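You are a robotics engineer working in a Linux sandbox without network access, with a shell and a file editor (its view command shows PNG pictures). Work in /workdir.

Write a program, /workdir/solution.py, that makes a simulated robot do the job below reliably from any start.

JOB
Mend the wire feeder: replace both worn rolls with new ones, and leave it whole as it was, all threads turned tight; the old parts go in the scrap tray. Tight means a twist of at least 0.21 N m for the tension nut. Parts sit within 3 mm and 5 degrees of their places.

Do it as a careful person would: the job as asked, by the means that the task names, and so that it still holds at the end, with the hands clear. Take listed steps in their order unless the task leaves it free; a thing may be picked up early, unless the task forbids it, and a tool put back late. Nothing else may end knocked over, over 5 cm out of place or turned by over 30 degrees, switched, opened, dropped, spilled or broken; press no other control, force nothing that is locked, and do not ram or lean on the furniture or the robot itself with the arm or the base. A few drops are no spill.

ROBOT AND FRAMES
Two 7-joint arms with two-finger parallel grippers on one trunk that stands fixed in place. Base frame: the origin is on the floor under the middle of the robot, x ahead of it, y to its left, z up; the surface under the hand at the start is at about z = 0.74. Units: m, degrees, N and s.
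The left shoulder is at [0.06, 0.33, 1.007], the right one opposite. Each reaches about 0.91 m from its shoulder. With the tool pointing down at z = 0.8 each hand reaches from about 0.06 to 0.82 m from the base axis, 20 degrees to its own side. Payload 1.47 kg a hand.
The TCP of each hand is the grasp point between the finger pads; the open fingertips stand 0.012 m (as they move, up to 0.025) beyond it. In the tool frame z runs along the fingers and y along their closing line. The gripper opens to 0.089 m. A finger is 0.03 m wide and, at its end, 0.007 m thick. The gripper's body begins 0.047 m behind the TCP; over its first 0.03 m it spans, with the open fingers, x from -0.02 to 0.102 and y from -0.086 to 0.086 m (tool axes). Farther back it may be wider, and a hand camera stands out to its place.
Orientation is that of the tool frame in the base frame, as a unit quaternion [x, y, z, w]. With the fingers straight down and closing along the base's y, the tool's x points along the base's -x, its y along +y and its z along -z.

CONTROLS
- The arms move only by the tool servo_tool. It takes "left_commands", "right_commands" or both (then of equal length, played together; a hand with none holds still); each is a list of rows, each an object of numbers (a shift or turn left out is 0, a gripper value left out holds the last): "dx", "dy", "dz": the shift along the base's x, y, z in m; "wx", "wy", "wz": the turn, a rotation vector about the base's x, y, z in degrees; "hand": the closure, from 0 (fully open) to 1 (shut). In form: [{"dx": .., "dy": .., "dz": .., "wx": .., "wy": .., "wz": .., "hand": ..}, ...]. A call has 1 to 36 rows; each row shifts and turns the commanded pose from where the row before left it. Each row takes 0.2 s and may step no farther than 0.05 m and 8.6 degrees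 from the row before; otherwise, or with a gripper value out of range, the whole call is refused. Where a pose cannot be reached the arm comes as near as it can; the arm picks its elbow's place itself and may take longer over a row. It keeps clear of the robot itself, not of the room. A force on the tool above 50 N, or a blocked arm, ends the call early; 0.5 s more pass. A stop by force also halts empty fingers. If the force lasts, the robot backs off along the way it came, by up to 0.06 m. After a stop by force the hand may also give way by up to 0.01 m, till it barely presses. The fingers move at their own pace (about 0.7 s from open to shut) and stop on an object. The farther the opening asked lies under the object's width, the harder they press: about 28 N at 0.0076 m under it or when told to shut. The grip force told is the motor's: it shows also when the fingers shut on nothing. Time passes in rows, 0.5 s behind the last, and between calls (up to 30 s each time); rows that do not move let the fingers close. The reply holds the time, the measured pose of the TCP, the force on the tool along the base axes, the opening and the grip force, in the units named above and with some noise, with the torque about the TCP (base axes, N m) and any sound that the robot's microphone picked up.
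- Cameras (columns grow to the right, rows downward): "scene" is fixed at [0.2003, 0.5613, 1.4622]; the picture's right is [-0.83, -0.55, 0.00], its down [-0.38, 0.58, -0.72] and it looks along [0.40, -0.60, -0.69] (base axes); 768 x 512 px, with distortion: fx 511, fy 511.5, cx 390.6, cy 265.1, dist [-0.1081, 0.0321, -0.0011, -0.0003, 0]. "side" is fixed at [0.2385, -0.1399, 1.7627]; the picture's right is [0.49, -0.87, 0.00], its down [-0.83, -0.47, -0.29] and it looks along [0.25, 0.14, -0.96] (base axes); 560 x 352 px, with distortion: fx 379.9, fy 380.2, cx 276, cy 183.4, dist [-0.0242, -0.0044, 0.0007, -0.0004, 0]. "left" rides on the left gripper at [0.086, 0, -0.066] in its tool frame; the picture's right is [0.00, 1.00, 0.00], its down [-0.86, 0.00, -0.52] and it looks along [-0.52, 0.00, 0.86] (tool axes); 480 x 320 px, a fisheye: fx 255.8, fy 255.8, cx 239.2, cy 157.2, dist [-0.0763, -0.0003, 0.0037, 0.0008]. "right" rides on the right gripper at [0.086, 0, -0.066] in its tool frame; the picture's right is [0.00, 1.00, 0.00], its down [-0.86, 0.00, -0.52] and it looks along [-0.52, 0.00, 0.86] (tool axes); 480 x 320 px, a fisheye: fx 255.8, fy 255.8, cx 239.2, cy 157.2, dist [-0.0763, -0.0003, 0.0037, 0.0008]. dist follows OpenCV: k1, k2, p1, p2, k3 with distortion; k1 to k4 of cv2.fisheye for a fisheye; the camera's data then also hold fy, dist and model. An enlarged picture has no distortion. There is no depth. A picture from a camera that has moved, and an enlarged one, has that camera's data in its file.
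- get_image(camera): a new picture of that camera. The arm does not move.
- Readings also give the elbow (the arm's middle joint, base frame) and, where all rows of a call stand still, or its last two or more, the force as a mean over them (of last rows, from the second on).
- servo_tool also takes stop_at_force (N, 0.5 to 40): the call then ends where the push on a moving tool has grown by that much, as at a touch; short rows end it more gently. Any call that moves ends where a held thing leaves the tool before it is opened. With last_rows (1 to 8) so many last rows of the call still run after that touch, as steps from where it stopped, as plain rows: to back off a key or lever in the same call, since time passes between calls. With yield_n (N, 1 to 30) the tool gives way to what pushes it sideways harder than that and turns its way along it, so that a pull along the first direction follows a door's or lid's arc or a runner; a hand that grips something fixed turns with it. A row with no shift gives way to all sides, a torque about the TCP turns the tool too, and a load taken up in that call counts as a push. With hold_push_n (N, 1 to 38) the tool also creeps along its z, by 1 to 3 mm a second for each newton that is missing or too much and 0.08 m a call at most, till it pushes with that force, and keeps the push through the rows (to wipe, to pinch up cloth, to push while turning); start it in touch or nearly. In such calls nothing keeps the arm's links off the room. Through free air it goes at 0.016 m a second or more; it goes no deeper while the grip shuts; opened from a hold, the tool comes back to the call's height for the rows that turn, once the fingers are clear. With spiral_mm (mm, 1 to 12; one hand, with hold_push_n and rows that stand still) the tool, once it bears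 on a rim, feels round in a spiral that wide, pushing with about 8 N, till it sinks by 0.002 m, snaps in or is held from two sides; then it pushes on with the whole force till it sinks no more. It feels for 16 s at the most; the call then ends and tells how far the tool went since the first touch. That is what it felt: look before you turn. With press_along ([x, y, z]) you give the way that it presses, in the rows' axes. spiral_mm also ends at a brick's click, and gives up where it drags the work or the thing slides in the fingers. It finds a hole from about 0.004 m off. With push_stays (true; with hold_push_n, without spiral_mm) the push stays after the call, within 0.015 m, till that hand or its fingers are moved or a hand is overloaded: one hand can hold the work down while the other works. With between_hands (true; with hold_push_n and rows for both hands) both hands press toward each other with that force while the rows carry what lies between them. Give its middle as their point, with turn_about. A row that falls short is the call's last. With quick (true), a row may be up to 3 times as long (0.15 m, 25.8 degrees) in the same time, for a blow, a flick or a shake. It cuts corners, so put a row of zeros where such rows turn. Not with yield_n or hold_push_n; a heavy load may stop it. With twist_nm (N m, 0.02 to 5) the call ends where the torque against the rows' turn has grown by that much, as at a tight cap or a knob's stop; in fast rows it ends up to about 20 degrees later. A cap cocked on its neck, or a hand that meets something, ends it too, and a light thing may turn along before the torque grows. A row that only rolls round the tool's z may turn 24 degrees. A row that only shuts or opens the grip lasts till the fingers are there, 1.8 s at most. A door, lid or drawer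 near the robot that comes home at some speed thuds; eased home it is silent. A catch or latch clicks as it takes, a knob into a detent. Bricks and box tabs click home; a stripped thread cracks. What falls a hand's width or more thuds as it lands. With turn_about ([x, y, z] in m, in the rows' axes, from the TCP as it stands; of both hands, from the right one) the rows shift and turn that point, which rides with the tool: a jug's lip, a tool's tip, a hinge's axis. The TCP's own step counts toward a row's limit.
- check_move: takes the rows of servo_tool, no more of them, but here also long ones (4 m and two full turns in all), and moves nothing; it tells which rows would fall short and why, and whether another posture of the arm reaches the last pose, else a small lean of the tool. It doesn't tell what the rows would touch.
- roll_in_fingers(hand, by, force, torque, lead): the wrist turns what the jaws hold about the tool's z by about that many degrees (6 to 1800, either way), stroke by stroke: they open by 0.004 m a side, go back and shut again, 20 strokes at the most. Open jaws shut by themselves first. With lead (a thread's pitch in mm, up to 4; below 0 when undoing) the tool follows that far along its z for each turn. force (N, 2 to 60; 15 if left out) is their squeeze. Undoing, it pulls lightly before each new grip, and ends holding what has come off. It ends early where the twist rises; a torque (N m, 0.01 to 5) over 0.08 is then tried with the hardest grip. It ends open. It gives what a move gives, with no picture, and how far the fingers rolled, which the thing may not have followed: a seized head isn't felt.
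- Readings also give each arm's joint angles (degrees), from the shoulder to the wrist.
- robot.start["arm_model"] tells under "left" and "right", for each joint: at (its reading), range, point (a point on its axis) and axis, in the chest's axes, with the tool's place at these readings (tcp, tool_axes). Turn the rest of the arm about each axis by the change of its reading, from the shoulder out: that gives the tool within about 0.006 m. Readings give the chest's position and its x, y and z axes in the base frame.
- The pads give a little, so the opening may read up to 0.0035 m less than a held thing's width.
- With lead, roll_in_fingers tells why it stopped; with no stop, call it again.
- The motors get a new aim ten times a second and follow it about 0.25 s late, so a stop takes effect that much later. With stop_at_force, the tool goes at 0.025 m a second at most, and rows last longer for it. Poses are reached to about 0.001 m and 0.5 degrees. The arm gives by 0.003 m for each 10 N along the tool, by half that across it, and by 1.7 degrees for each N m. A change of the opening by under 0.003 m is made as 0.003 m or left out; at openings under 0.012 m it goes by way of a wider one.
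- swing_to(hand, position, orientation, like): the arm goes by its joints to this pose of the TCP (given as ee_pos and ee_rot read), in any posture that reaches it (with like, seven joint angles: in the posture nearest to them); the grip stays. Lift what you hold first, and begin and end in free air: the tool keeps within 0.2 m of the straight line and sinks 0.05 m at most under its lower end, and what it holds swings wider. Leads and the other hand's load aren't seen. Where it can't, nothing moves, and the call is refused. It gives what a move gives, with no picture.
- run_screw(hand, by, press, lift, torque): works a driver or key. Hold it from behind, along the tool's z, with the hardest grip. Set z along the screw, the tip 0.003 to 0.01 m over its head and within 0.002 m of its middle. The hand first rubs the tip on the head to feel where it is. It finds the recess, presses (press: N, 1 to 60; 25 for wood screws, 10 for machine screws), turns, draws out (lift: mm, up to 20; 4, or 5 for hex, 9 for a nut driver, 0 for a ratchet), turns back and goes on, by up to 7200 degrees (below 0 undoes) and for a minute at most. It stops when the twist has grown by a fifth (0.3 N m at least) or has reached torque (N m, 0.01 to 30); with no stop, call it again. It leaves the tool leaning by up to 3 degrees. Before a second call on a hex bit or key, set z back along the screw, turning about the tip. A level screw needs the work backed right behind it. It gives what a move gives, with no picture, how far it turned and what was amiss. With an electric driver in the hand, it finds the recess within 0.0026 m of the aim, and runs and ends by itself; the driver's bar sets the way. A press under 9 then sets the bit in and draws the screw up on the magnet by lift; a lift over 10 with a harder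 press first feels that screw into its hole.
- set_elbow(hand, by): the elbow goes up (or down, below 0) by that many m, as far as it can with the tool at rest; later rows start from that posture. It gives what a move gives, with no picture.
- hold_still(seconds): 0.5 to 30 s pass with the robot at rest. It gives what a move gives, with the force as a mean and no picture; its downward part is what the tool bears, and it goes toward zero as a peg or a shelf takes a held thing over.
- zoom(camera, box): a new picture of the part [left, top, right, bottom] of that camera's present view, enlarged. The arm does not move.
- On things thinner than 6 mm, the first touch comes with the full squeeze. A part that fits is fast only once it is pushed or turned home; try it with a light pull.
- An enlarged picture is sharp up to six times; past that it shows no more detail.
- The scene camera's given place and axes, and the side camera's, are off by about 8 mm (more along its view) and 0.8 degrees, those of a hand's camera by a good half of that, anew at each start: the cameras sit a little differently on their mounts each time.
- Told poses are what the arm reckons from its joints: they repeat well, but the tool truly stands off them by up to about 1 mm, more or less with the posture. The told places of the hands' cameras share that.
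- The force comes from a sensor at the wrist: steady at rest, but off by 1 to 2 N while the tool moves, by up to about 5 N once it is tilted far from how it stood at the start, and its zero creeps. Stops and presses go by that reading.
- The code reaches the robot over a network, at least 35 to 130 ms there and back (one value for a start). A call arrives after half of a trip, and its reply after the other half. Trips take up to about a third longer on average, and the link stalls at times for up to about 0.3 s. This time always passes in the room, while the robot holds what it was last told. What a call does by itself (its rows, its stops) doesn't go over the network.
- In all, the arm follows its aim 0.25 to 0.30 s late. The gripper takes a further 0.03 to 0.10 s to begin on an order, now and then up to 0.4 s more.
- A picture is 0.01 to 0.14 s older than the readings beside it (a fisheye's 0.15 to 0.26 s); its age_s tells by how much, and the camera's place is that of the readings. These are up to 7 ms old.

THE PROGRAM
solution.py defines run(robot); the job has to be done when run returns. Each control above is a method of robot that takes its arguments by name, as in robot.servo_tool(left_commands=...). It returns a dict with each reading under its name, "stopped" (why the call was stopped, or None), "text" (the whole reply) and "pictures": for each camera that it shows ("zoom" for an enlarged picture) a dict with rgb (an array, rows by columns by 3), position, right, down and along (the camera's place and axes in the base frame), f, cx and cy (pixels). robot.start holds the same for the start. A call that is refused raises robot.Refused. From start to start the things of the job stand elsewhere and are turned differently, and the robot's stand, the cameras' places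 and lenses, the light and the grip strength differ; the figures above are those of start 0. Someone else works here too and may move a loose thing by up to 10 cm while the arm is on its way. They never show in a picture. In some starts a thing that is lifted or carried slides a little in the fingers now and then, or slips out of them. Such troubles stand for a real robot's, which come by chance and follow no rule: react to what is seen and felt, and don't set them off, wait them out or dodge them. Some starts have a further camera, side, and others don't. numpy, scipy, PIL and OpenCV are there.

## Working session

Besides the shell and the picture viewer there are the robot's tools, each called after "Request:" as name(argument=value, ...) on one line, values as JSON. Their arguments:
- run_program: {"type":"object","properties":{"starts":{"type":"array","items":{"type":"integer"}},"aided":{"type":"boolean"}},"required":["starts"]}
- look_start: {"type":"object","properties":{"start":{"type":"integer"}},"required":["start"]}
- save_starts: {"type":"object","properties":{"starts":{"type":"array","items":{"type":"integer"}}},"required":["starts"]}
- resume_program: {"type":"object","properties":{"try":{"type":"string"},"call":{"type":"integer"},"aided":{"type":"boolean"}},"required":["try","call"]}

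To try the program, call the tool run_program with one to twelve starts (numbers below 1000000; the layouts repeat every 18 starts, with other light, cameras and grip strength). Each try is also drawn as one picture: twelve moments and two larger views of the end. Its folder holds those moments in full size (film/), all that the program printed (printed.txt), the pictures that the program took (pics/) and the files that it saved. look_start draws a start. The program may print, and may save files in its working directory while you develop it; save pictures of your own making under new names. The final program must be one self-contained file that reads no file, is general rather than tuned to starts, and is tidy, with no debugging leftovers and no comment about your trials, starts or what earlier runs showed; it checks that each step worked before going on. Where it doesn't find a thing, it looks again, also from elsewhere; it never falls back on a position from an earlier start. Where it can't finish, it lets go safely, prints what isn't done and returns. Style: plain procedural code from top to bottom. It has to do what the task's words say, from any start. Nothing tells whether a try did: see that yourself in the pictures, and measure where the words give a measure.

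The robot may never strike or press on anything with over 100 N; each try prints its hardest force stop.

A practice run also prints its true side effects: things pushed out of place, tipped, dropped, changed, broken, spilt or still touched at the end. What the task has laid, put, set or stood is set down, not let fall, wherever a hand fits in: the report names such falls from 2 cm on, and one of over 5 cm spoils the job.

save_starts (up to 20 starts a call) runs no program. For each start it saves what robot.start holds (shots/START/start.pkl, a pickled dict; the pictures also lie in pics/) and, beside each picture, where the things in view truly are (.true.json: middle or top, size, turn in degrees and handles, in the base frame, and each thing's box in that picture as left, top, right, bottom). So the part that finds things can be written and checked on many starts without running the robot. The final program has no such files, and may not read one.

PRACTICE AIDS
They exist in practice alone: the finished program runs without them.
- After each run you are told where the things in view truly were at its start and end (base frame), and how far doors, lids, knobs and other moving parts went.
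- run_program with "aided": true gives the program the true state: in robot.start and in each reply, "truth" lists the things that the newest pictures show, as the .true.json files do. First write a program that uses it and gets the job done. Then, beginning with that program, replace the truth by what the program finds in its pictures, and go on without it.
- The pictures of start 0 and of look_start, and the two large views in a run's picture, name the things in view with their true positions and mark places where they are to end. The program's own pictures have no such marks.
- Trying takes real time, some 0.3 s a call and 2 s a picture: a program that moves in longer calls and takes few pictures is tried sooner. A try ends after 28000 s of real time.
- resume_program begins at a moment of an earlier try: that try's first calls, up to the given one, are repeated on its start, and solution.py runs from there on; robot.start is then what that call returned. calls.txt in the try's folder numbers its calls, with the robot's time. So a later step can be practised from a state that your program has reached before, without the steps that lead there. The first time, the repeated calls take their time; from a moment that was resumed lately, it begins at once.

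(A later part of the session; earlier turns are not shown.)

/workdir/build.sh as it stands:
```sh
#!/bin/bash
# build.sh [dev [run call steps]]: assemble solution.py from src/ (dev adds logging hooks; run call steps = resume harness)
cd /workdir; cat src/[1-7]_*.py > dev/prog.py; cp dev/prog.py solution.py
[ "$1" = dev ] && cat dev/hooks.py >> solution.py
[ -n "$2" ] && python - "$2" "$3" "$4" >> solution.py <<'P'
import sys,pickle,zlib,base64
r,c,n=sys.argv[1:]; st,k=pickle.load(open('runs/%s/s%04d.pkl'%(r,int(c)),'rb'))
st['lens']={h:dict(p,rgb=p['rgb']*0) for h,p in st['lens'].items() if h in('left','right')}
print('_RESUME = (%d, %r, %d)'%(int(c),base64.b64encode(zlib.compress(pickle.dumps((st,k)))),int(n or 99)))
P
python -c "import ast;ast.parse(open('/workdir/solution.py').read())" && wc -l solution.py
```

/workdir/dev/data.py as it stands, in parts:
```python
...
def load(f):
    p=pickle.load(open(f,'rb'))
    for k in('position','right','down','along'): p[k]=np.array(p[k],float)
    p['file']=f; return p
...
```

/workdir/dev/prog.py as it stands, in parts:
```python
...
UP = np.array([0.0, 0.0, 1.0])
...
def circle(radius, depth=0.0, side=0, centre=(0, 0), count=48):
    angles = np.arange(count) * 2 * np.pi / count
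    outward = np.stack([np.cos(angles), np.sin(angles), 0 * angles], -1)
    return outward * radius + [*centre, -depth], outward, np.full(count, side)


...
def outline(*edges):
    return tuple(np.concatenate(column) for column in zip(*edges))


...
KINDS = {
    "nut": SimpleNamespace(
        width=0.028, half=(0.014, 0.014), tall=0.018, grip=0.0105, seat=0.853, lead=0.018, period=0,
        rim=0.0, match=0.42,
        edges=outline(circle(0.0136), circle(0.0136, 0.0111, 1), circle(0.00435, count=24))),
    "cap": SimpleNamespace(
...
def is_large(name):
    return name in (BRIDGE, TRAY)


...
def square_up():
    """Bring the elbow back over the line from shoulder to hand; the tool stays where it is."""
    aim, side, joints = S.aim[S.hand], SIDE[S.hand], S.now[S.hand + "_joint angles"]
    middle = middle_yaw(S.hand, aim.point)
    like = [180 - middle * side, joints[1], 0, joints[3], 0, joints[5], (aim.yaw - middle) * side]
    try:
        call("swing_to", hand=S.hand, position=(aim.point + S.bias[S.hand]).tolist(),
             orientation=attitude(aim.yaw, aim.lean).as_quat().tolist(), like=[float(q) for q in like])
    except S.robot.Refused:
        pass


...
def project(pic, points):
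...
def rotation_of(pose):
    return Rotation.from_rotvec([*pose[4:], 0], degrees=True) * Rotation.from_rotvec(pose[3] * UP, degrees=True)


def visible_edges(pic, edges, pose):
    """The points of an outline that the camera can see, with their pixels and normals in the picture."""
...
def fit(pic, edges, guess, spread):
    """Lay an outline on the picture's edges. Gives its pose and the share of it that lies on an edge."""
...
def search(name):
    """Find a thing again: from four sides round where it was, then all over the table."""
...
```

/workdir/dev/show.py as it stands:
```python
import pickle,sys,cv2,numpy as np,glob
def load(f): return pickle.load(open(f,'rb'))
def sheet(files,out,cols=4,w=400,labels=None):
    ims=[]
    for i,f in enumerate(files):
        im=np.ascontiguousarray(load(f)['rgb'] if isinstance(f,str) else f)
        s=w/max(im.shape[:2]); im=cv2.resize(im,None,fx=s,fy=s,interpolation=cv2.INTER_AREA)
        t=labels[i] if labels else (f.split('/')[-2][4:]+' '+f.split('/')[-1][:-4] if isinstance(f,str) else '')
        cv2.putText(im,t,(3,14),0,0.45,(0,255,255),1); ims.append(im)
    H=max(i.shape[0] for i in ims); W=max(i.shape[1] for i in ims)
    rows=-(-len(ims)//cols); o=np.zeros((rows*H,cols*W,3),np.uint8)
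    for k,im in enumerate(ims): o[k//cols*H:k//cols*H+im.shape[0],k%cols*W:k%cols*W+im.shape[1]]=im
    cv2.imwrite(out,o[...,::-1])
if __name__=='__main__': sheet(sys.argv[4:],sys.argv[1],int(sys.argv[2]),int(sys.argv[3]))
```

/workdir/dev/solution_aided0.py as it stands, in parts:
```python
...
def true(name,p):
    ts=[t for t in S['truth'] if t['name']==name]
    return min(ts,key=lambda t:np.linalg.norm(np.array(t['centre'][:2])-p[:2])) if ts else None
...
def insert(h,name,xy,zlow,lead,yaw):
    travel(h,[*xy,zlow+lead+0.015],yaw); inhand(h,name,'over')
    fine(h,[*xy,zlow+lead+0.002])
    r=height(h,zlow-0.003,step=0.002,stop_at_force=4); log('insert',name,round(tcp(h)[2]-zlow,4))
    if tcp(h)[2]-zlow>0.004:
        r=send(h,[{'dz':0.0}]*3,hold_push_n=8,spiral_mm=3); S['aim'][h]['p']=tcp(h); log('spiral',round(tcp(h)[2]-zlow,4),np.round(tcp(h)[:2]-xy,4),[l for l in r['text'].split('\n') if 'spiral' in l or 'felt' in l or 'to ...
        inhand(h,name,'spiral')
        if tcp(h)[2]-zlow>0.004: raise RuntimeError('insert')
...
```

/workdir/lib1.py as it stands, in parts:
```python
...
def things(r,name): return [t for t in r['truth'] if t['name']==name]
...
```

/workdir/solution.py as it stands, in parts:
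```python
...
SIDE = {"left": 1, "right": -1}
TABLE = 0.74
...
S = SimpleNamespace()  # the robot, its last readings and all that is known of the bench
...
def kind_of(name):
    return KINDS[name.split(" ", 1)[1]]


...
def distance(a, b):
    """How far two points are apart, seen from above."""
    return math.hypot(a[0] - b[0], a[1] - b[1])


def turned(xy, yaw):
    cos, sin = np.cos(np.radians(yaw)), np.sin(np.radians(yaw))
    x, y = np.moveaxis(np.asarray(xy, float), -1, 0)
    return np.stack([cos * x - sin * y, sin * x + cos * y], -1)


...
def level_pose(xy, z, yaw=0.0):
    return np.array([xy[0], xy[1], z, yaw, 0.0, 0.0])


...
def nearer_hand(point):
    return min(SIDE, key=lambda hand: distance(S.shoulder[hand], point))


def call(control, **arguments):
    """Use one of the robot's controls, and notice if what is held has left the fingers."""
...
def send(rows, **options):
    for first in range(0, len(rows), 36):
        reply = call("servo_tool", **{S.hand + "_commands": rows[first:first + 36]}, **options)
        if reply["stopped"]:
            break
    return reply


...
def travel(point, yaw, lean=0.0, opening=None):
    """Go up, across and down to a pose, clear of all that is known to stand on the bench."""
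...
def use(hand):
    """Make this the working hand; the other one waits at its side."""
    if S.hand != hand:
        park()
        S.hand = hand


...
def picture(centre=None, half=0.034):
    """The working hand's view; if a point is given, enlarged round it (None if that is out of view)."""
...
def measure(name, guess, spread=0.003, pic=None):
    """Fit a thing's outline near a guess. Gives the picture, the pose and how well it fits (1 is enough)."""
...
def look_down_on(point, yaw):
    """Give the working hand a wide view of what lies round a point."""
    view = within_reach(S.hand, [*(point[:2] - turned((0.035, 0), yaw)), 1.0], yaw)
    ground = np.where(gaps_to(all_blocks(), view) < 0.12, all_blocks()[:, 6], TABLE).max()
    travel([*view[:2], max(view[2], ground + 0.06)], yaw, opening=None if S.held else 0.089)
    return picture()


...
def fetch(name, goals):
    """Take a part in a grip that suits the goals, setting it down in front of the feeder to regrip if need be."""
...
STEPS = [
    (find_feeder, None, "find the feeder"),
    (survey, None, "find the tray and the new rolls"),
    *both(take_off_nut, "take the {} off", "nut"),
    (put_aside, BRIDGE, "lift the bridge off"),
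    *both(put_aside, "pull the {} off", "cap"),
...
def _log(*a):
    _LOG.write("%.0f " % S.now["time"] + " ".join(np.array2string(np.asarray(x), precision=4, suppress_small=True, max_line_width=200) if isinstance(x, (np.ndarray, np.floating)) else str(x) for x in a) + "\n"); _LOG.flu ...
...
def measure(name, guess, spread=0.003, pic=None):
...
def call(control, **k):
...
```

```bash
cd /workdir && grep "=====" runs/026_start118/log.txt | cut -c1-80; python - <<'E'
import pickle,glob
f=sorted(glob.glob('/workdir/runs/026_start118/s0*.pkl'))[9]
st,k=pickle.load(open(f,'rb')); print(f,k)
for n,p in st['things'].items(): print(n,p.round(3))
print(st['feeder'])
import json
f=glob.glob('/workdir/shots/0/pics/*scene*.true.json')[0]
for t in json.load(open(f)): print(t)
E
```

```text
0 > persist ===== find_feeder None call 0
118 > persist ===== survey None call 105
151 > persist ===== take_off_nut left nut call 142
308 > persist ===== take_off_nut right nut call 243
476 > persist ===== put_aside pressure bridge call 350
543 > persist ===== put_aside left cap call 394
582 > persist ===== put_aside right cap call 426
619 > persist ===== scrap left worn roll call 454
690 > persist ===== scrap right worn roll call 505
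773 > persist ===== fit_roll left new roll call 563
836 > persist ===== fit_roll right new roll call 599
902 > persist ===== fit_cap left cap call 638
973 > persist ===== fit_cap right cap call 699
1018 > persist ===== fit_bridge pressure bridge call 739
1104 > persist ===== start_nut left nut call 795
1143 > persist ===== start_nut right nut call 825
1176 > persist ===== tighten left nut call 850
1300 > persist ===== tighten right nut call 931
1416 > persist ===== scrap left worn roll call 1005
1429 > persist ===== scrap right worn roll call 1015
/workdir/runs/026_start118/s0563.pkl 9
scrap tray [ 0.549 -0.159  0.775 32.732 -1.042  0.984]
left new roll [0.673 0.035 0.754 8.427 0.    0.   ]
right new roll [ 0.578  0.318  0.754 -8.566  0.     0.   ]
left nut [ 4.41000e-01  2.00000e-01  7.58000e-01 -2.85114e+02  0.00000e+00
  0.00000e+00]
right nut [ 4.41000e-01 -1.00000e-03  7.58000e-01 -2.10254e+02  0.00000e+00
  0.00000e+00]
pressure bridge [ 0.38   0.459  0.789 -0.116  0.     0.   ]
left cap [ 4.41000e-01  1.19000e-01  7.57000e-01 -3.15078e+02  0.00000e+00
  0.00000e+00]
right cap [ 3.80000e-01  6.00000e-02  7.57000e-01 -2.10255e+02  0.00000e+00
  0.00000e+00]
left worn roll [ 0.535 -0.137  0.758 33.232  0.     0.   ]
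right worn roll [ 0.565 -0.185  0.758 32.46   0.     0.   ]
[0.58035681 0.09971255 0.835      0.00641928 0.         0.        ]
time_s
things
```

```bash
cd /workdir && cat > dev/x_drop.py <<'E'

def _truth(pic_reply, name):
    for t in pic_reply.get("truth", []):
        if name.split(" ", 1)[1] in t["name"]: _log("   truth", t)
def x_drop(_=None):
    rng = np.random.default_rng(1)
    spots = {"left nut": (0.36, 0.24), "right nut": (0.36, -0.1), "left cap": (0.42, 0.12), "right cap": (0.33, 0.03), "left new roll": (0.38, -0.27), "right new roll": (0.46, 0.28)}
    for name, xy in spots.items():
        for trial, (z, v) in enumerate([(0.905, 0.01), (0.905, 0.02), (0.83, 0.04), (0.905, 0.04), (0.93, 0.04), (0.96, 0.04), (0.96, 0.048)]):
            try:
                fetch(name, [])
                d = turned((1, 0), rng.uniform(0, 360))
                yaw = S.aim[S.hand].yaw
                travel([*(np.array(xy) - d * (3.2 * v + 0.01)), z], yaw, S.held.lean)
                S.held = None
                rows = [dict(dx=d[0] * v, dy=d[1] * v) for _ in range(5)]
                rows[2]["hand"] = 0.0
                S.aim[S.hand].opening = 0.089
                send(rows); S.aim[S.hand].point = S.aim[S.hand].point + np.r_[d * v * 5, 0]
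                S.things[name] = level_pose(xy, TABLE + kind_of(name).tall)
                look_down_on(S.things[name], 0)
                r = call("get_image", camera=S.hand)
                key = name.split(" ", 1)[1]
                ts = [t for t in r["truth"] if key in t["name"]]
                t = min(ts, key=lambda t: distance(t["middle"], xy))
                _log("DROP", name, z, v, t["middle"], t.get("size"), np.round(np.array(t["middle"][:2]) - xy, 3))
                S.things[name] = level_pose(t["middle"], TABLE + kind_of(name).tall)
                c = np.array(t["middle"])
                pics = [picture(), picture(c, 0.034)]
                _pk.dump((pics, t), open("d_%s_%d.pkl" % (name.replace(" ", "_"), trial), "wb"))
                if abs(t["middle"][2] - TABLE - kind_of(name).tall / 2) > 0.0012 or measure(name, S.things[name])[2] < 1.25:
                    _log("TUMBLED"); break
            except Mishap as e:
                _log("fail", e); break
STEPS[9] = (x_drop, None, "")
E
./build.sh dev 026_start118 563 1 && cat dev/x_drop.py >> solution.py; python - <<'E'
import json,glob
f=glob.glob('/workdir/shots/0/pics/*scene*.true.json')[0]
for t in json.load(open(f))['things']: print(t)
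E
```

```text
1284 solution.py
{'name': 'new roll', 'centre': [0.434, -0.05, 0.747], 'size': [0.039, 0.04, 0.014], 'yaw': -115.0, 'tilt': 0, 'foot_top_z': [0.74, 0.754], 'box': [454, 297, 476, 319]}
{'name': 'new roll', 'centre': [0.433, 0.267, 0.747], 'size': [0.039, 0.04, 0.014], 'yaw': -46.0, 'tilt': 0, 'foot_top_z': [0.74, 0.754], 'box': [353, 428, 380, 457]}
{'name': 'pressure bridge', 'centre': [0.581, -0.05, 0.821], 'size': [0.208, 0.072, 0.071], 'yaw': -90.0, 'tilt': 0, 'foot_top_z': [0.786, 0.857], 'box': [351, 212, 441, 300]}
{'name': 'roll cap', 'centre': [0.565, -0.01, 0.817], 'size': [0.026, 0.026, 0.017], 'yaw': -90.0, 'tilt': 0, 'foot_top_z': [0.808, 0.825]}
{'name': 'roll cap', 'centre': [0.565, -0.09, 0.817], 'size': [0.026, 0.026, 0.017], 'yaw': -90.0, 'tilt': 0, 'foot_top_z': [0.808, 0.825]}
{'name': 'tension nut', 'centre': [0.557, 0.042, 0.844], 'size': [0.028, 0.028, 0.018], 'yaw': -90.0, 'tilt': 0, 'foot_top_z': [0.835, 0.853], 'box': [373, 264, 390, 280]}
{'name': 'tension nut', 'centre': [0.557, -0.142, 0.844], 'size': [0.028, 0.028, 0.018], 'yaw': -90.0, 'tilt': 0, 'foot_top_z': [0.835, 0.853], 'box': [427, 209, 442, 223]}
{'name': 'worn roll', 'centre': [0.565, -0.01, 0.801], 'size': [0.039, 0.04, 0.014], 'yaw': -90.0, 'tilt': 0, 'foot_top_z': [0.794, 0.808], 'box': [388, 265, 405, 282]}
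{'name': 'worn roll', 'centre': [0.565, -0.09, 0.801], 'size': [0.039, 0.04, 0.014], 'yaw': -90.0, 'tilt': 0, 'foot_top_z': [0.794, 0.808], 'box': [411, 241, 427, 257]}
{'name': 'scrap', 'top': [0.501, -0.328, 0.744], 'size': [0.144, 0.104], 'yaw': -67.0}
{'name': 'scrap tray', 'centre': [0.501, -0.328, 0.757], 'size': [0.15, 0.11, 0.035], 'yaw': -67.0, 'tilt': 0, 'foot_top_z': [0.74, 0.775], 'box': [468, 185, 522, 243]}
{'name': 'leaflet', 'centre': [0.838, -0.03, 0.873], 'size': [0.42, 0.193, 0.265], 'yaw': -104.0, 'tilt': 0, 'foot_top_z': [0.74, 1.005], 'box': [150, 82, 393, 312]}
```

Request:
resume_program(try="026_start118", call=563, aided=true)

```text
start 118: the program crashed; ended at 823 s after 39 calls; force stops 0; side effects: none; picture: runs/027_start118/film.png
truly, at the start (base frame, m): new roll middle [0.673, 0.035, 0.747], turned 159.0 degrees; new roll middle [0.576, 0.318, 0.747], turned -159.0 degrees; pressure bridge middle [0.581, 0.1, 0.821], turned -90.0 degrees; roll cap middle [0.565, 0.14, 0.817], turned -90.0 degrees; roll cap middle [0.565, 0.06, 0.817], turned -90.0 degrees; tension nut middle [0.557, 0.192, 0.844], turned -90.0 degrees; tension nut middle [0.557, 0.008, 0.844], turned -90.0 degrees; worn roll middle [0.565, 0.14, 0.801], turned -90.0 degrees; worn roll middle [0.565, 0.06, 0.801], turned -90.0 degrees; scrap top [0.552, -0.16, 0.744], turned -57.0 degrees; scrap tray middle [0.552, -0.16, 0.757], turned -57.0 degrees
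truly, at the end (base frame, m): new roll middle [0.673, 0.035, 0.747], turned 159.0 degrees; new roll middle [0.576, 0.318, 0.747], turned -159.0 degrees; pressure bridge middle [0.38, 0.46, 0.775], turned -90.0 degrees; roll cap middle [0.441, 0.12, 0.748], turned -45.0 degrees; roll cap middle [0.381, 0.061, 0.748], turned 60.0 degrees; tension nut middle [0.417, 0.251, 0.754], turned 109.0 degrees; tension nut middle [0.441, -0.001, 0.749], turned -122.0 degrees; worn roll middle [0.536, -0.137, 0.751], turned -57.0 degrees; worn roll middle [0.566, -0.185, 0.751], turned -58.0 degrees; scrap top [0.552, -0.16, 0.744], turned -57.0 degrees
Traceback (most recent call last):
  File "solution.py", line 1279, in run
    for step, name, _ in STEPS[k:k + _RESUME[2]]: persist(step, name)
                                                  ~~~~~~~^^^^^^^^^^^^
  File "solution.py", line 1218, in g
    try: r = f(*a, **k)
             ~^^^^^^^^^
  File "solution.py", line 1148, in persist
    return step(name) if name else step()
                                   ~~~~^^
  File "solution.py", line 1309, in x_drop
    t = min(ts, key=lambda t: distance(t["middle"], xy))
  File "solution.py", line 1309, in <lambda>
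    t = min(ts, key=lambda t: distance(t["middle"], xy))
                                       ~^^^^^^^^^^
KeyError: 'middle'
```

```bash
cd /workdir && sed -i 's/t\["middle"\]/t["centre"]/g; s/t.get("size")/t.get("tilt")/' dev/x_drop.py && ./build.sh dev 026_start118 563 1 && cat dev/x_drop.py >> solution.py
```

```text
1284 solution.py
```

Request:
resume_program(try="026_start118", call=563, aided=true)

```text
start 118: the program ran to its end; ended at 1777 s after 780 calls; force stops 0; side effects: wf roll0 was dropped, not set down; wf roll1 was dropped, not set down; picture: runs/028_start118/film.png
truly, at the start (base frame, m): new roll middle [0.673, 0.035, 0.747], turned 159.0 degrees; new roll middle [0.576, 0.318, 0.747], turned -159.0 degrees; pressure bridge middle [0.581, 0.1, 0.821], turned -90.0 degrees; roll cap middle [0.565, 0.14, 0.817], turned -90.0 degrees; roll cap middle [0.565, 0.06, 0.817], turned -90.0 degrees; tension nut middle [0.557, 0.192, 0.844], turned -90.0 degrees; tension nut middle [0.557, 0.008, 0.844], turned -90.0 degrees; worn roll middle [0.565, 0.14, 0.801], turned -90.0 degrees; worn roll middle [0.565, 0.06, 0.801], turned -90.0 degrees; scrap top [0.552, -0.16, 0.744], turned -57.0 degrees; scrap tray middle [0.552, -0.16, 0.757], turned -57.0 degrees
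truly, at the end (base frame, m): new roll middle [0.38, -0.303, 0.76], turned -89.0 degrees; new roll middle [0.462, 0.248, 0.747], turned 148.0 degrees; pressure bridge middle [0.38, 0.46, 0.775], turned -90.0 degrees; roll cap middle [0.355, 0.106, 0.748], turned -135.0 degrees; roll cap middle [0.306, 0.067, 0.751], turned -134.0 degrees; tension nut middle [0.48, -0.091, 0.754], turned 94.0 degrees; tension nut middle [0.331, -0.131, 0.749], turned 83.0 degrees; worn roll middle [0.536, -0.137, 0.751], turned -57.0 degrees; worn roll middle [0.566, -0.185, 0.751], turned -58.0 degrees; scrap top [0.552, -0.16, 0.744], turned -57.0 degrees
```

```bash
cd /workdir && grep -E "DROP|TUMB|fail|SLIP" runs/028_start118/log.txt
```

```text
821 DROP left nut 0.905 0.01 [0.458, 0.264, 0.754] 90 [0.098 0.024]
821 TUMBLED
866 DROP right nut 0.905 0.01 [0.331, -0.131, 0.749] 180 [-0.029 -0.031]
883 fail there is no room to grip the right nut
918 DROP left cap 0.905 0.01 [0.355, 0.106, 0.748] 180 [-0.065 -0.014]
918 TUMBLED
966 DROP right cap 0.905 0.01 [0.312, 0.032, 0.748] 0 [-0.018  0.002]
989 DROP right cap 0.905 0.02 [0.335, 0.007, 0.748] 0 [ 0.005 -0.023]
1016 DROP right cap 0.83 0.04 [0.36, 0.013, 0.748] 0 [ 0.03  -0.017]
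1040 DROP right cap 0.905 0.04 [0.306, 0.067, 0.751] 108 [-0.024  0.037]
1040 TUMBLED
1095 DROP left new roll 0.905 0.01 [0.384, -0.262, 0.747] 0 [0.004 0.008]
1166 DROP left new roll 0.905 0.02 [0.406, -0.262, 0.747] 0 [0.026 0.008]
1228 DROP left new roll 0.83 0.04 [0.327, -0.274, 0.747] 0 [-0.053 -0.004]
1290 DROP left new roll 0.905 0.04 [0.38, -0.245, 0.747] 0 [0.    0.025]
1359 DROP left new roll 0.93 0.04 [0.41, -0.264, 0.747] 0 [0.03  0.006]
1420 DROP left new roll 0.96 0.04 [0.38, -0.303, 0.76] 90 [ 0.    -0.033]
1420 TUMBLED
1462 DROP right new roll 0.905 0.01 [0.465, 0.24, 0.747] 180 [ 0.005 -0.04 ]
1504 DROP right new roll 0.905 0.02 [0.465, 0.257, 0.747] 180 [ 0.005 -0.023]
1572 DROP right new roll 0.83 0.04 [0.52, 0.262, 0.747] 180 [ 0.06  -0.018]
1634 DROP right new roll 0.905 0.04 [0.439, 0.257, 0.747] 180 [-0.021 -0.023]
1687 DROP right new roll 0.93 0.04 [0.483, 0.282, 0.747] 180 [0.023 0.002]
1739 DROP right new roll 0.96 0.04 [0.451, 0.248, 0.747] 180 [-0.009 -0.032]
1777 DROP right new roll 0.96 0.048 [0.462, 0.248, 0.747] 180 [ 0.002 -0.032]
```

```bash
cd /workdir && cat > dev/t15.py <<'E'
import sys,pickle,glob,numpy as np,cv2
sys.path.insert(0,'/workdir/dev')
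from show import sheet
ims=[];labs=[]
for n in ('left_nut_0','right_nut_0','left_cap_0','right_cap_3','left_new_roll_5','right_new_roll_1','right_cap_1'):
    pics,t=pickle.load(open('/workdir/runs/028_start118/d_%s.pkl'%n,'rb'))
    ims.append(pics[1]['rgb']); labs.append(n)
ims.append(pics[0]['rgb']); labs.append('')
sheet(ims,'/tmp/a.png',4,360,labs)
E
python dev/t15.py
```

```text
(no output)
```

View /tmp/a.png

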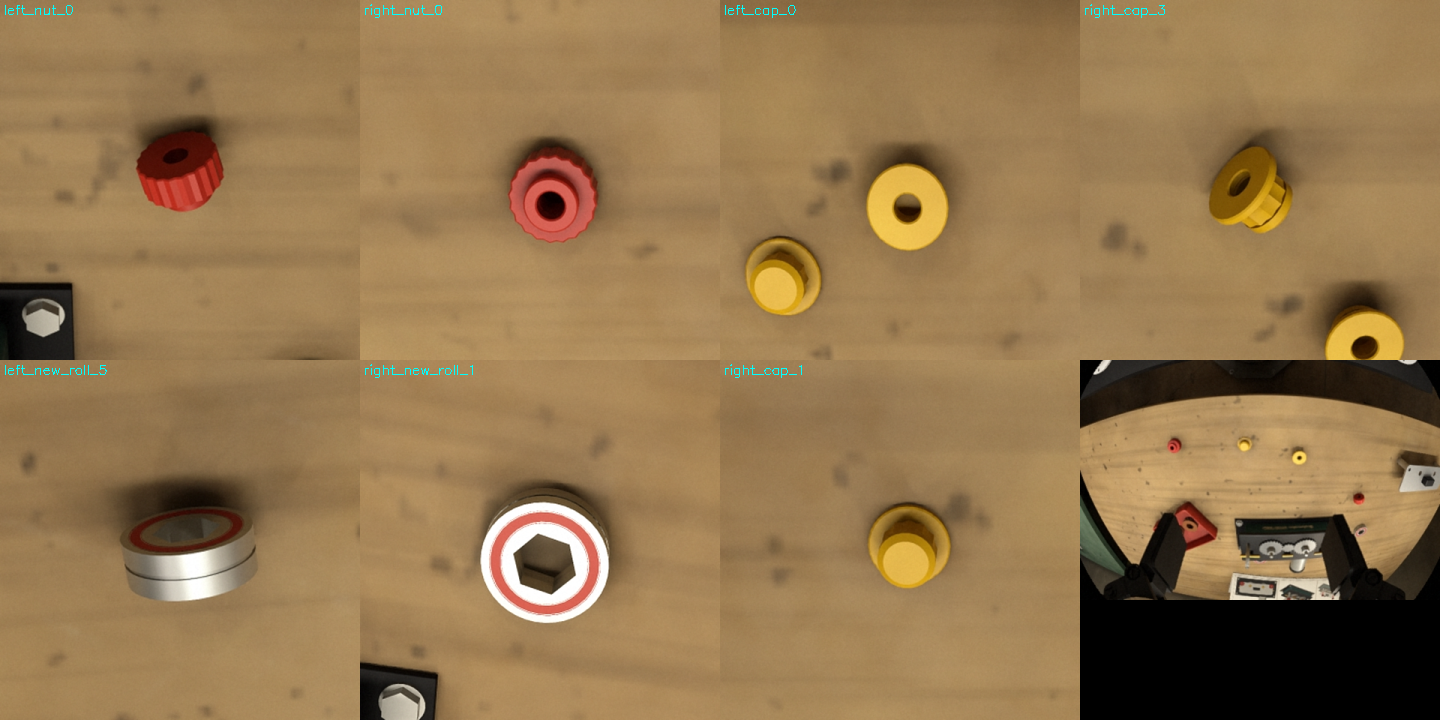

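```bash
cd /workdir && tail -2 runs/028_start118/calls.txt | cut -c1-200; tail -1 runs/028_start118/log.txt; python - <<'E'
import pickle
s=pickle.load(open('/workdir/shots/0/start.pkl','rb'))
print(s['arm_model']['left']['range'], s['arm_model']['left']['at'], s['arm_model']['right']['range'])
E
cat > dev/t16.py <<'E'
import sys,pickle,glob,numpy as np,cv2,collections
sys.path.insert(0,'/workdir/dev')
from prog import *
R=collections.defaultdict(list)
for f in glob.glob('/workdir/runs/02[56]_start*/m*.pkl'):
    d=pickle.load(open(f,'rb'))
    if d['q']<1.25 or is_large(d['name']): continue
    k=d['name'].split(' ',1)[1]; pic=d['pic']; pose=d['pose']
    r={'nut':0.009,'cap':0.005,'new roll':0.0125,'worn roll':0.013}[k]
    px=np.float32(project(pic,circle(r,count=24)[0]+pose[:3]))
    c=np.median(cv2.remap(pic['rgb'],px[None],None,cv2.INTER_LINEAR)[0]+4.0,0); R[k].append(c)
    if pose[2]<0.76 and k!='worn roll' and not d['held']:
        px=np.float32(project(pic,circle(0.028,0.017,count=24)[0]+pose[:3]))
        v=cv2.remap(pic['rgb'],px[None],None,cv2.INTER_LINEAR)[0]; v=v[v.sum(1)>0]
        R['wood'].append(np.median(v+4.0,0))
for k,v in R.items():
    v=np.array(v); q=[0,1,10,50,90,99,100]
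    print(k,len(v),'\n  R/G',np.percentile(v[:,0]/v[:,1],q).round(2),'\n  G/B',np.percentile(v[:,1]/v[:,2],q).round(2),'\n  G',np.percentile(v[:,1],q).round())
E
python dev/t16.py
```

```text
1342 1777.3 s zoom
1343 1777.4 s zoom
1777 END cpu 124 calls 1343 bias {'left': array([0., 0., 0.]), 'right': array([ 0.00036499, -0.00020684,  0.        ])}
[[-175.0, 175.0], [-116.0, 118.0], [-175.0, 175.0], [-3.0, 181.0], [-175.0, 175.0], [-95.0, 178.0], [-175.0, 175.0]] [29.66, -1.3, 3.13, 105.42, 0.12, 76.02, -147.24] [[-175.0, 175.0], [-116.0, 118.0], [-175.0, 175.0], [-3.0, 181.0], [-175.0, 175.0], [-95.0, 178.0], [-175.0, 175.0]]
new roll 227 
  R/G [0.97 0.98 1.   1.05 1.11 1.18 1.19] 
  G/B [1.   1.   1.07 1.12 1.19 1.24 1.31] 
  G [ 44.  52.  72. 129. 231. 259. 259.]
wood 292 
  R/G [1.16 1.21 1.26 1.35 1.97 3.2  3.67] 
  G/B [1.08 1.23 1.42 1.59 1.75 1.94 2.06] 
  G [ 15.  19.  27.  72. 113. 132. 152.]
nut 719 
  R/G [1.67 1.88 2.45 3.29 4.23 5.07 5.48] 
  G/B [1.11 1.14 1.2  1.31 1.45 1.62 1.81] 
  G [10. 12. 17. 34. 61. 80. 86.]
cap 286 
  R/G [1.2  1.24 1.31 1.43 1.53 1.61 1.61] 
  G/B [1.47 1.82 2.6  4.11 6.07 8.43 8.88] 
  G [ 22.  23.  33.  62. 131. 166. 211.]
worn roll 195 
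  R/G [1.59 1.63 1.68 1.81 1.9  2.   2.09] 
  G/B [1.55 1.62 1.69 1.81 1.94 2.03 2.1 ] 
  G [20. 22. 29. 48. 76. 91. 99.]
```

```bash
cd /workdir && python - <<'E'
import pickle
st=pickle.load(open('runs/028_start118/state.pkl','rb')); pickle.dump((st,9),open('runs/028_start118/s1343.pkl','wb'))
E
cat > dev/x_views.py <<'E'

def x_views(_=None):
    places = {"nut_a": (0.48, -0.091), "nut_b": (0.331, -0.131), "cap_a": (0.355, 0.106), "cap_b": (0.306, 0.067), "roll_a": (0.38, -0.303), "roll_b": (0.462, 0.248)}
    for key, xy in places.items():
        use(nearer_hand(xy))
        for yaw in (0, 45, 90, 180, 270):
            wide = look_down_on(np.array(xy) + np.random.uniform(-0.05, 0.05, 2), yaw * SIDE[S.hand])
            r = call("get_image", camera=S.hand)
            t = min([t for t in r["truth"] if key[:3] in t["name"]], key=lambda t: distance(t["centre"], xy))
            c = np.array(t["centre"])
            _pk.dump(([wide, picture(c, 0.034)], t), open("d_%s_%d.pkl" % (key, yaw), "wb"))
            _log(key, yaw, t["centre"], t["tilt"], t["yaw"])
STEPS[9] = (x_views, None, "")
E
./build.sh dev 028_start118 1343 1 && cat dev/x_views.py >> solution.py
```

```text
1284 solution.py
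```

Request:
resume_program(try="028_start118", call=1343, aided=true)

```text
start 118: the program ran to its end; ended at 2003 s after 246 calls; force stops 0; side effects: wf roll0 was dropped, not set down; wf roll1 was dropped, not set down; picture: runs/029_start118/film.png
truly, at the start (base frame, m): new roll middle [0.673, 0.035, 0.747], turned 159.0 degrees; new roll middle [0.576, 0.318, 0.747], turned -159.0 degrees; pressure bridge middle [0.581, 0.1, 0.821], turned -90.0 degrees; roll cap middle [0.565, 0.14, 0.817], turned -90.0 degrees; roll cap middle [0.565, 0.06, 0.817], turned -90.0 degrees; tension nut middle [0.557, 0.192, 0.844], turned -90.0 degrees; tension nut middle [0.557, 0.008, 0.844], turned -90.0 degrees; worn roll middle [0.565, 0.14, 0.801], turned -90.0 degrees; worn roll middle [0.565, 0.06, 0.801], turned -90.0 degrees; scrap top [0.552, -0.16, 0.744], turned -57.0 degrees; scrap tray middle [0.552, -0.16, 0.757], turned -57.0 degrees
truly, at the end (base frame, m): new roll middle [0.38, -0.303, 0.76], turned -89.0 degrees; new roll middle [0.462, 0.248, 0.747], turned 148.0 degrees; pressure bridge middle [0.38, 0.46, 0.775], turned -90.0 degrees; roll cap middle [0.355, 0.106, 0.748], turned -135.0 degrees; roll cap middle [0.306, 0.067, 0.751], turned -134.0 degrees; tension nut middle [0.48, -0.091, 0.754], turned 94.0 degrees; tension nut middle [0.331, -0.131, 0.749], turned 83.0 degrees; worn roll middle [0.536, -0.137, 0.751], turned -57.0 degrees; worn roll middle [0.566, -0.185, 0.751], turned -58.0 degrees; scrap top [0.552, -0.16, 0.744], turned -57.0 degrees
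```

```bash
cd /workdir && grep -E "nut_|cap_|roll_" runs/029_start118/log.txt
```

```text
1790 nut_a 0 [0.48, -0.091, 0.754] 90 94.0
1794 nut_a 45 [0.48, -0.091, 0.754] 90 94.0
1798 nut_a 90 [0.48, -0.091, 0.754] 90 94.0
1805 nut_a 180 [0.48, -0.091, 0.754] 90 94.0
1812 nut_a 270 [0.48, -0.091, 0.754] 90 94.0
1826 nut_b 0 [0.331, -0.131, 0.749] 180 83.0
1831 nut_b 45 [0.331, -0.131, 0.749] 180 83.0
1835 nut_b 90 [0.331, -0.131, 0.749] 180 83.0
1842 nut_b 180 [0.331, -0.131, 0.749] 180 83.0
1848 nut_b 270 [0.331, -0.131, 0.749] 180 83.0
1866 cap_a 0 [0.355, 0.106, 0.748] 180 -135.0
1871 cap_a 45 [0.355, 0.106, 0.748] 180 -135.0
1875 cap_a 90 [0.355, 0.106, 0.748] 180 -135.0
1881 cap_a 180 [0.355, 0.106, 0.748] 180 -135.0
1888 cap_a 270 [0.355, 0.106, 0.748] 180 -135.0
1903 cap_b 0 [0.306, 0.067, 0.751] 108 -134.0
1907 cap_b 45 [0.306, 0.067, 0.751] 108 -134.0
1911 cap_b 90 [0.306, 0.067, 0.751] 108 -134.0
1918 cap_b 180 [0.306, 0.067, 0.751] 108 -134.0
1925 cap_b 270 [0.306, 0.067, 0.751] 108 -134.0
1942 roll_a 0 [0.38, -0.303, 0.76] 90 -89.0
1946 roll_a 45 [0.38, -0.303, 0.76] 90 -89.0
1950 roll_a 90 [0.38, -0.303, 0.76] 90 -89.0
1957 roll_a 180 [0.38, -0.303, 0.76] 90 -89.0
1964 roll_a 270 [0.38, -0.303, 0.76] 90 -89.0
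1981 roll_b 0 [0.462, 0.248, 0.747] 180 148.0
1985 roll_b 45 [0.462, 0.248, 0.747] 180 148.0
1989 roll_b 90 [0.462, 0.248, 0.747] 180 148.0
1996 roll_b 180 [0.462, 0.248, 0.747] 180 148.0
2002 roll_b 270 [0.462, 0.248, 0.747] 180 148.0
```

```bash
cd /workdir && cat > dev/t17.py <<'E'
import sys,pickle,glob,numpy as np,cv2,time
sys.path.insert(0,'/workdir/dev')
import prog as P
from prog import *
from show import sheet
P.rotation_of=rotation_of=lambda pose: Rotation.from_rotvec(pose[3] * UP, degrees=True)*Rotation.from_rotvec([*pose[4:], 0], degrees=True)
K=KINDS
K['nut'].profile=[(0.0136,0),(0.0136,0.0111),(0.008,0.0111),(0.008,0.018)]; K['nut'].rings=[(0.00435,0),(0.00435,0.018)]; K['nut'].waist=0.0055; K['nut'].lies=(0,47,90,180)
K['cap'].profile=[(0.007,0),(0.009,0.002),(0.009,0.0145),(0.013,0.0145),(0.013,0.017)]; K['cap'].rings=[(0.0043,0.017)]; K['cap'].waist=0.0157; K['cap'].lies=(0,108,180)
K['new roll'].profile=[(0.02,0),(0.02,0.007),(0.02,0.014)]; K['new roll'].rings=[(r,d) for r in (0.017,0.014) for d in (0,0.014)]; K['new roll'].waist=0.007; K['new roll'].lies=(0,90)
def waist_height(kind,tilt):
    return max(r*math.sin(math.radians(tilt))+(d-kind.waist)*math.cos(math.radians(tilt)) for r,d in kind.profile)
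def edges_in_view(pic,kind,pose):
    points,outward,side=outline(*[circle(*ring,count=round(3000*ring[0])) for ring in kind.profile+kind.rings])
    eye=rotation_of(pose).inv().apply(pic["position"]-pose[:3])
    x,y,z=(points[:,None]+np.linspace(0.0005,0.04,80)[:,None]*eye/np.linalg.norm(eye)).T
    radii,depths=np.transpose(kind.profile)
    seen=np.all(np.hypot(x,y)>np.interp(-z,depths,radii,0,0)-0.0001,0)
    return points[seen]+kind.waist*UP,outward[seen],side[seen]
def lies(pic,kind,xy):
    out={}
    for tilt in kind.lies:
        fits=[]
        for yaw in range(0,360,30) if tilt%180 else [0]:
            g=np.array([*xy,TABLE+waist_height(kind,tilt),yaw,0,tilt]); e=edges_in_view(pic,kind,g)
            pose,sh=fit(pic,e,g,[.002,.002,.001,6*(tilt%180>0),0,0]); fits.append((sh,pose,e))
        out[tilt]=max(fits,key=lambda f:f[0])
    return out
def draw(pic,e,pose):
    im=np.uint8(255*(pic['rgb']/255)**.7)
    for u in visible_edges(pic,e,pose)[1]: cv2.circle(im,(round(u[0]*8),round(u[1]*8)),9,(0,255,0),-1,cv2.LINE_AA,3)
    return im
if __name__=='__main__':
  ims=[];labs=[]
  for f in sorted(glob.glob('/workdir/runs/029_start118/d_*.pkl')):
    (w,pic),t=pickle.load(open(f,'rb')); kind=K[{'n':'nut','c':'cap','r':'new roll'}[f.split('/')[-1][2]]]
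    t0=time.time(); o=lies(pic,kind,t['centre'][:2]); b=max(o,key=lambda k:o[k][0])
    print(f.split('/')[-1][2:-4],t['tilt'],{k:round(v[0],2) for k,v in o.items()},o[b][1][:4].round(4),'%.1fs'%(time.time()-t0))
    if f.endswith(('_0.pkl','_90.pkl')): ims.append(draw(pic,o[b][2],o[b][1])[60:420,60:420]); labs.append(f.split('/')[-1])
  sheet(ims,'/tmp/a.png',4,360,labs)
E
python dev/t17.py
```

```text
cap_a_0 180 {0: 0.22, 108: 0.45, 180: 0.77} [0.3563 0.1054 0.7556 0.    ] 1.2s
cap_a_180 180 {0: 0.33, 108: 0.33, 180: 0.73} [0.3545 0.1065 0.7555 0.    ] 1.1s
cap_a_270 180 {0: 0.28, 108: 0.45, 180: 0.81} [0.3546 0.105  0.7556 0.    ] 1.1s
cap_a_45 180 {0: 0.21, 108: 0.42, 180: 0.81} [0.3563 0.1061 0.7555 0.    ] 1.1s
cap_a_90 180 {0: 0.25, 108: 0.33, 180: 0.78} [0.3559 0.1066 0.7555 0.    ] 1.1s
cap_b_0 108 {0: 0.26, 108: 0.86, 180: 0.31} [ 0.3035  0.0624  0.7515 50.6311] 1.1s
cap_b_180 108 {0: 0.24, 108: 0.8, 180: 0.22} [ 0.3016  0.0624  0.7534 49.4625] 1.1s
cap_b_270 108 {0: 0.25, 108: 0.78, 180: 0.36} [ 0.301   0.0625  0.7531 50.3947] 1.1s
cap_b_45 108 {0: 0.27, 108: 0.85, 180: 0.32} [ 0.3029  0.063   0.7514 48.7625] 1.1s
cap_b_90 108 {0: 0.27, 108: 0.89, 180: 0.33} [ 0.3021  0.0639  0.7519 48.3858] 1.2s
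nut_a_0 90 {0: 0.32, 47: 0.39, 90: 0.59, 180: 0.32} [ 0.4827 -0.0906  0.7537  3.6634] 2.1s
nut_a_180 90 {0: 0.28, 47: 0.39, 90: 0.73, 180: 0.28} [ 0.4827 -0.09    0.7535  3.8705] 2.0s
nut_a_270 90 {0: 0.24, 47: 0.37, 90: 0.5, 180: 0.2} [ 0.483  -0.0906  0.7537  2.7408] 2.1s
nut_a_45 90 {0: 0.34, 47: 0.36, 90: 0.48, 180: 0.31} [ 4.820000e-01 -9.070000e-02  7.542000e-01  1.840944e+02] 2.1s
nut_a_90 90 {0: 0.24, 47: 0.4, 90: 0.7, 180: 0.29} [ 0.4825 -0.0902  0.7533  4.6577] 2.1s
nut_b_0 180 {0: 0.63, 47: 0.51, 90: 0.37, 180: 0.8} [ 0.3306 -0.1308  0.7454  0.    ] 2.1s
nut_b_180 180 {0: 0.84, 47: 0.54, 90: 0.36, 180: 0.8} [ 0.3332 -0.1293  0.7512  0.    ] 2.0s
nut_b_270 180 {0: 0.71, 47: 0.42, 90: 0.28, 180: 0.81} [ 0.3309 -0.1302  0.746   0.    ] 2.0s
nut_b_45 180 {0: 0.69, 47: 0.41, 90: 0.31, 180: 0.84} [ 0.3304 -0.13    0.7458  0.    ] 2.1s
nut_b_90 180 {0: 0.68, 47: 0.48, 90: 0.32, 180: 0.86} [ 0.3302 -0.1297  0.7457  0.    ] 2.0s
roll_a_0 90 {0: 0.24, 90: 0.86} [ 0.3795 -0.3025  0.7599  0.6104] 1.3s
roll_a_180 90 {0: 0.25, 90: 0.77} [ 0.3802 -0.302   0.7602  0.4316] 1.4s
roll_a_270 90 {0: 0.1, 90: 0.57} [ 0.3801 -0.3021  0.7598  0.3115] 1.3s
roll_a_45 90 {0: 0.17, 90: 0.66} [ 0.3796 -0.3027  0.7601  0.7482] 1.4s
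roll_a_90 90 {0: 0.12, 90: 0.55} [ 0.3792 -0.3027  0.7593 -0.2775] 1.4s
roll_b_0 180 {0: 0.85, 90: 0.25} [0.4628 0.2479 0.7472 0.    ] 1.4s
roll_b_180 180 {0: 0.8, 90: 0.27} [0.4616 0.2488 0.7475 0.    ] 1.4s
roll_b_270 180 {0: 0.83, 90: 0.26} [0.4617 0.2475 0.7473 0.    ] 1.5s
roll_b_45 180 {0: 0.83, 90: 0.25} [0.4631 0.2481 0.7473 0.    ] 1.5s
roll_b_90 180 {0: 0.79, 90: 0.27} [0.4627 0.2491 0.748  0.    ] 1.4s
```

View /tmp/a.png

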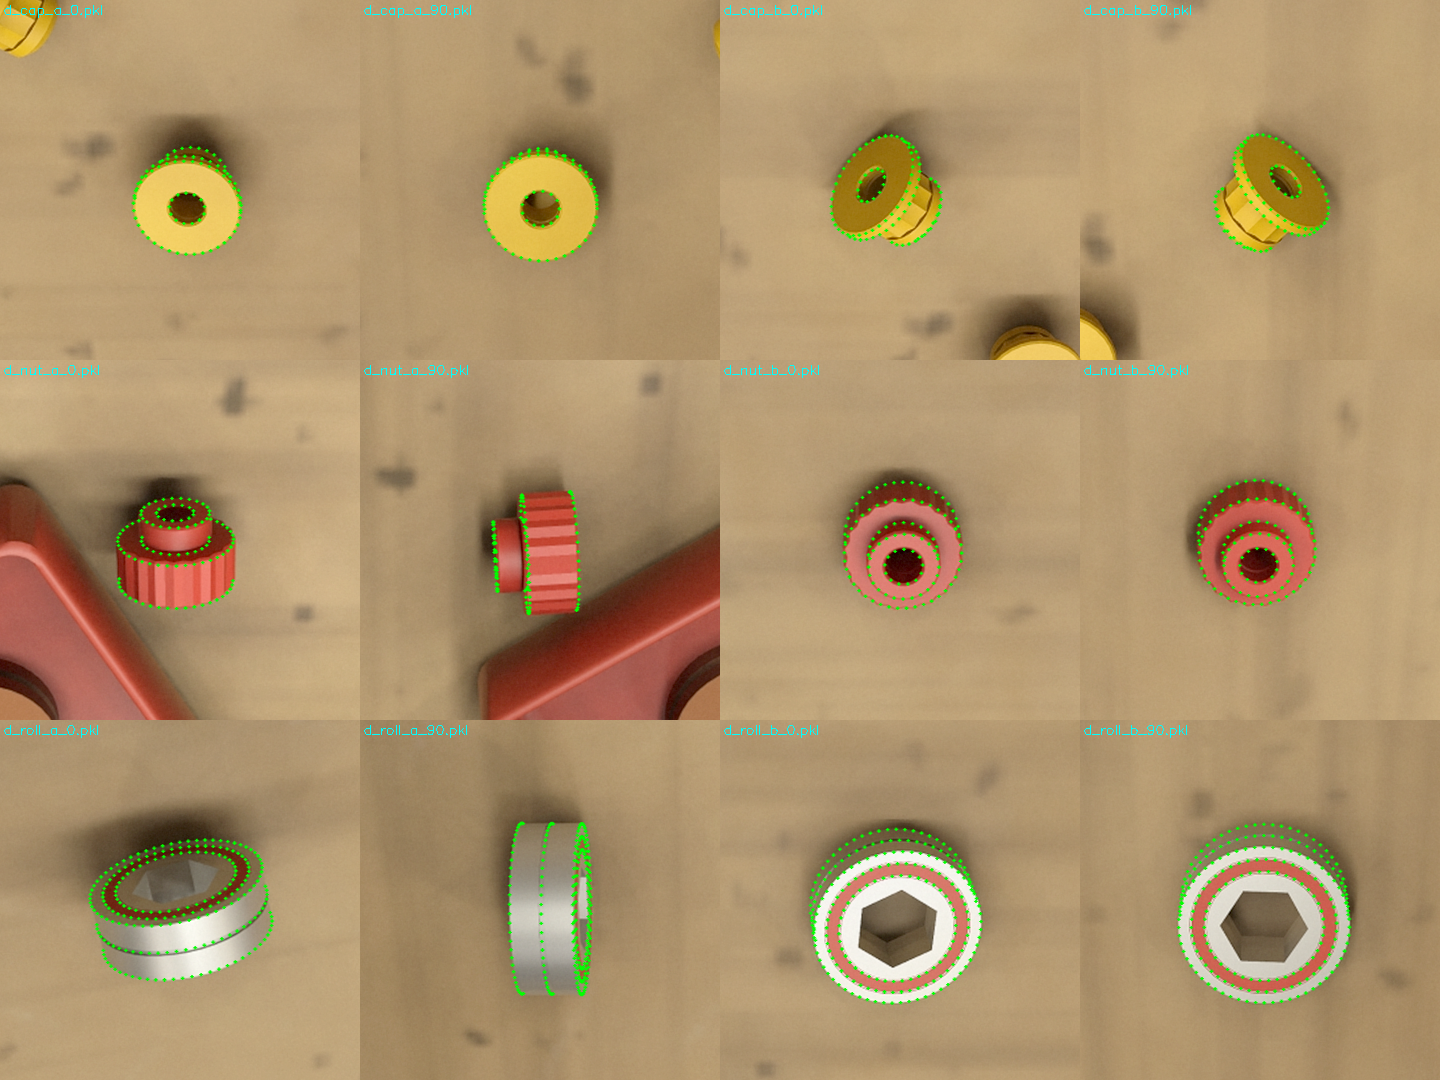

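```bash
cd /workdir && cat > dev/t18.py <<'E'
import sys,re,glob,collections,numpy as np
C=collections.defaultdict(list);Q=collections.defaultdict(list)
for f in sorted(sum([glob.glob(f'/workdir/runs/{r}_start*/log.txt') for r in sys.argv[1:]],[])):
    L=open(f).read().split('\n'); step=None; last=None; ctx=''
    for l in L:
        if '=====' in l:
            if step and last and step[0] in('fit_roll','fit_cap','fit_bridge','start_nut','tighten'): C[step[0]].append(last)
            step=l.split('===== ')[1].split(' '); last=None; ctx=''
        if '> search' in l: ctx='search'
        if '< search' in l: ctx=''
        m=re.search(r'm(\d+) (?:left |right )?(.*) q([\d.]+) \[(.*)\] d \[(.*)\]',l)
        if m:
            last=np.r_[float(m[3]),np.array(m[5].split(),float)[:3]]
            if not ctx and step[0]!='survey': Q[m[2]].append((float(m[3]),f.split('/')[-2]+':'+m[1]))
for k,v in C.items():
    v=np.array(v); print(k,len(v),'q',np.percentile(v[:,0],[0,5,50]).round(2),'xy',np.percentile(np.hypot(v[:,1],v[:,2]),[50,90,100]).round(1),'z',np.percentile(v[:,3],[0,5,50,95,100]).round(1))
for k,v in Q.items():
    v.sort(); print(k,len(v),np.percentile([x[0] for x in v],[5,10,50]).round(2),[x for x in v if 0.7<x[0]<1.3][:14])
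E
python dev/t18.py 021 025 026
```

```text
Traceback (most recent call last):
  File "/workdir/dev/t18.py", line 7, in <module>
    if step and last and step[0] in('fit_roll','fit_cap','fit_bridge','start_nut','tighten'): C[step[0]].append(last)
                ^^^^
ValueError: The truth value of an array with more than one element is ambiguous. Use a.any() or a.all()
```

```bash
cd /workdir && sed -i 's/if step and last and/if step and last is not None and/' dev/t18.py && python dev/t18.py 021 025 026
```

```text
fit_roll 46 q [1.34 1.36 1.37] xy [0.5 0.9 1.4] z [-0.1  0.1  0.5  0.9  1.1]
fit_cap 44 q [1.5  1.62 1.92] xy [0.6 1.2 1.7] z [0.  0.  0.5 1.  1.4]
fit_bridge 22 q [1.62 1.64 1.7 ] xy [0.5 0.8 1.1] z [-0.2 -0.1  0.4  0.7  0.7]
start_nut 42 q [2.01 2.01 2.12] xy [0.3 0.6 0.7] z [-0.3 -0.2  0.1  0.4  0.6]
tighten 31 q [1.54 1.67 1.85] xy [0.3 0.5 0.7] z [-0.5 -0.4  0.   0.3  0.3]
pressure bridge 410 [0.   0.   1.36] [(0.71, '025_start106:005'), (0.71, '025_start114:002'), (0.71, '026_start106:005'), (0.71, '026_start132:002'), (0.75, '026_start114:002'), (0.76, '021_start103:002'), (0.78, '021_start102:004'), (0.78, '025_start104:006'), (0.83, '021_start100:002'), (0.83, '025_start104:002'), (0.85, '026_start115:002'), (0.86, '025_start107:002'), (0.86, '025_start108:002'), (0.86, '025_start110:002')]
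nut 860 [1.52 1.62 1.93] [(0.84, '026_start119:100'), (0.86, '026_start119:274'), (0.89, '026_start119:150'), (0.89, '026_start119:348'), (0.89, '026_start119:422'), (0.92, '026_start119:200'), (1.15, '025_start107:056'), (1.18, '021_start102:052')]
cap 338 [1.33 1.38 1.6 ] [(0.9, '026_start117:095'), (1.2, '026_start117:065'), (1.26, '025_start109:094'), (1.26, '025_start109:098'), (1.27, '025_start107:099'), (1.27, '025_start120:099'), (1.27, '026_start112:092')]
worn roll 240 [1.21 1.35 1.68] [(0.8, '025_start114:089'), (0.82, '025_start114:093'), (1.16, '025_start108:065'), (1.18, '026_start117:073'), (1.2, '026_start121:067'), (1.21, '025_start105:058'), (1.25, '025_start104:067'), (1.25, '025_start120:081'), (1.25, '026_start117:067'), (1.25, '026_start118:068'), (1.27, '025_start107:080'), (1.27, '025_start110:064')]
scrap tray 120 [1.55 1.57 1.75] []
new roll 207 [1.33 1.35 1.4 ] [(1.24, '026_start113:083'), (1.29, '026_start113:080')]
```

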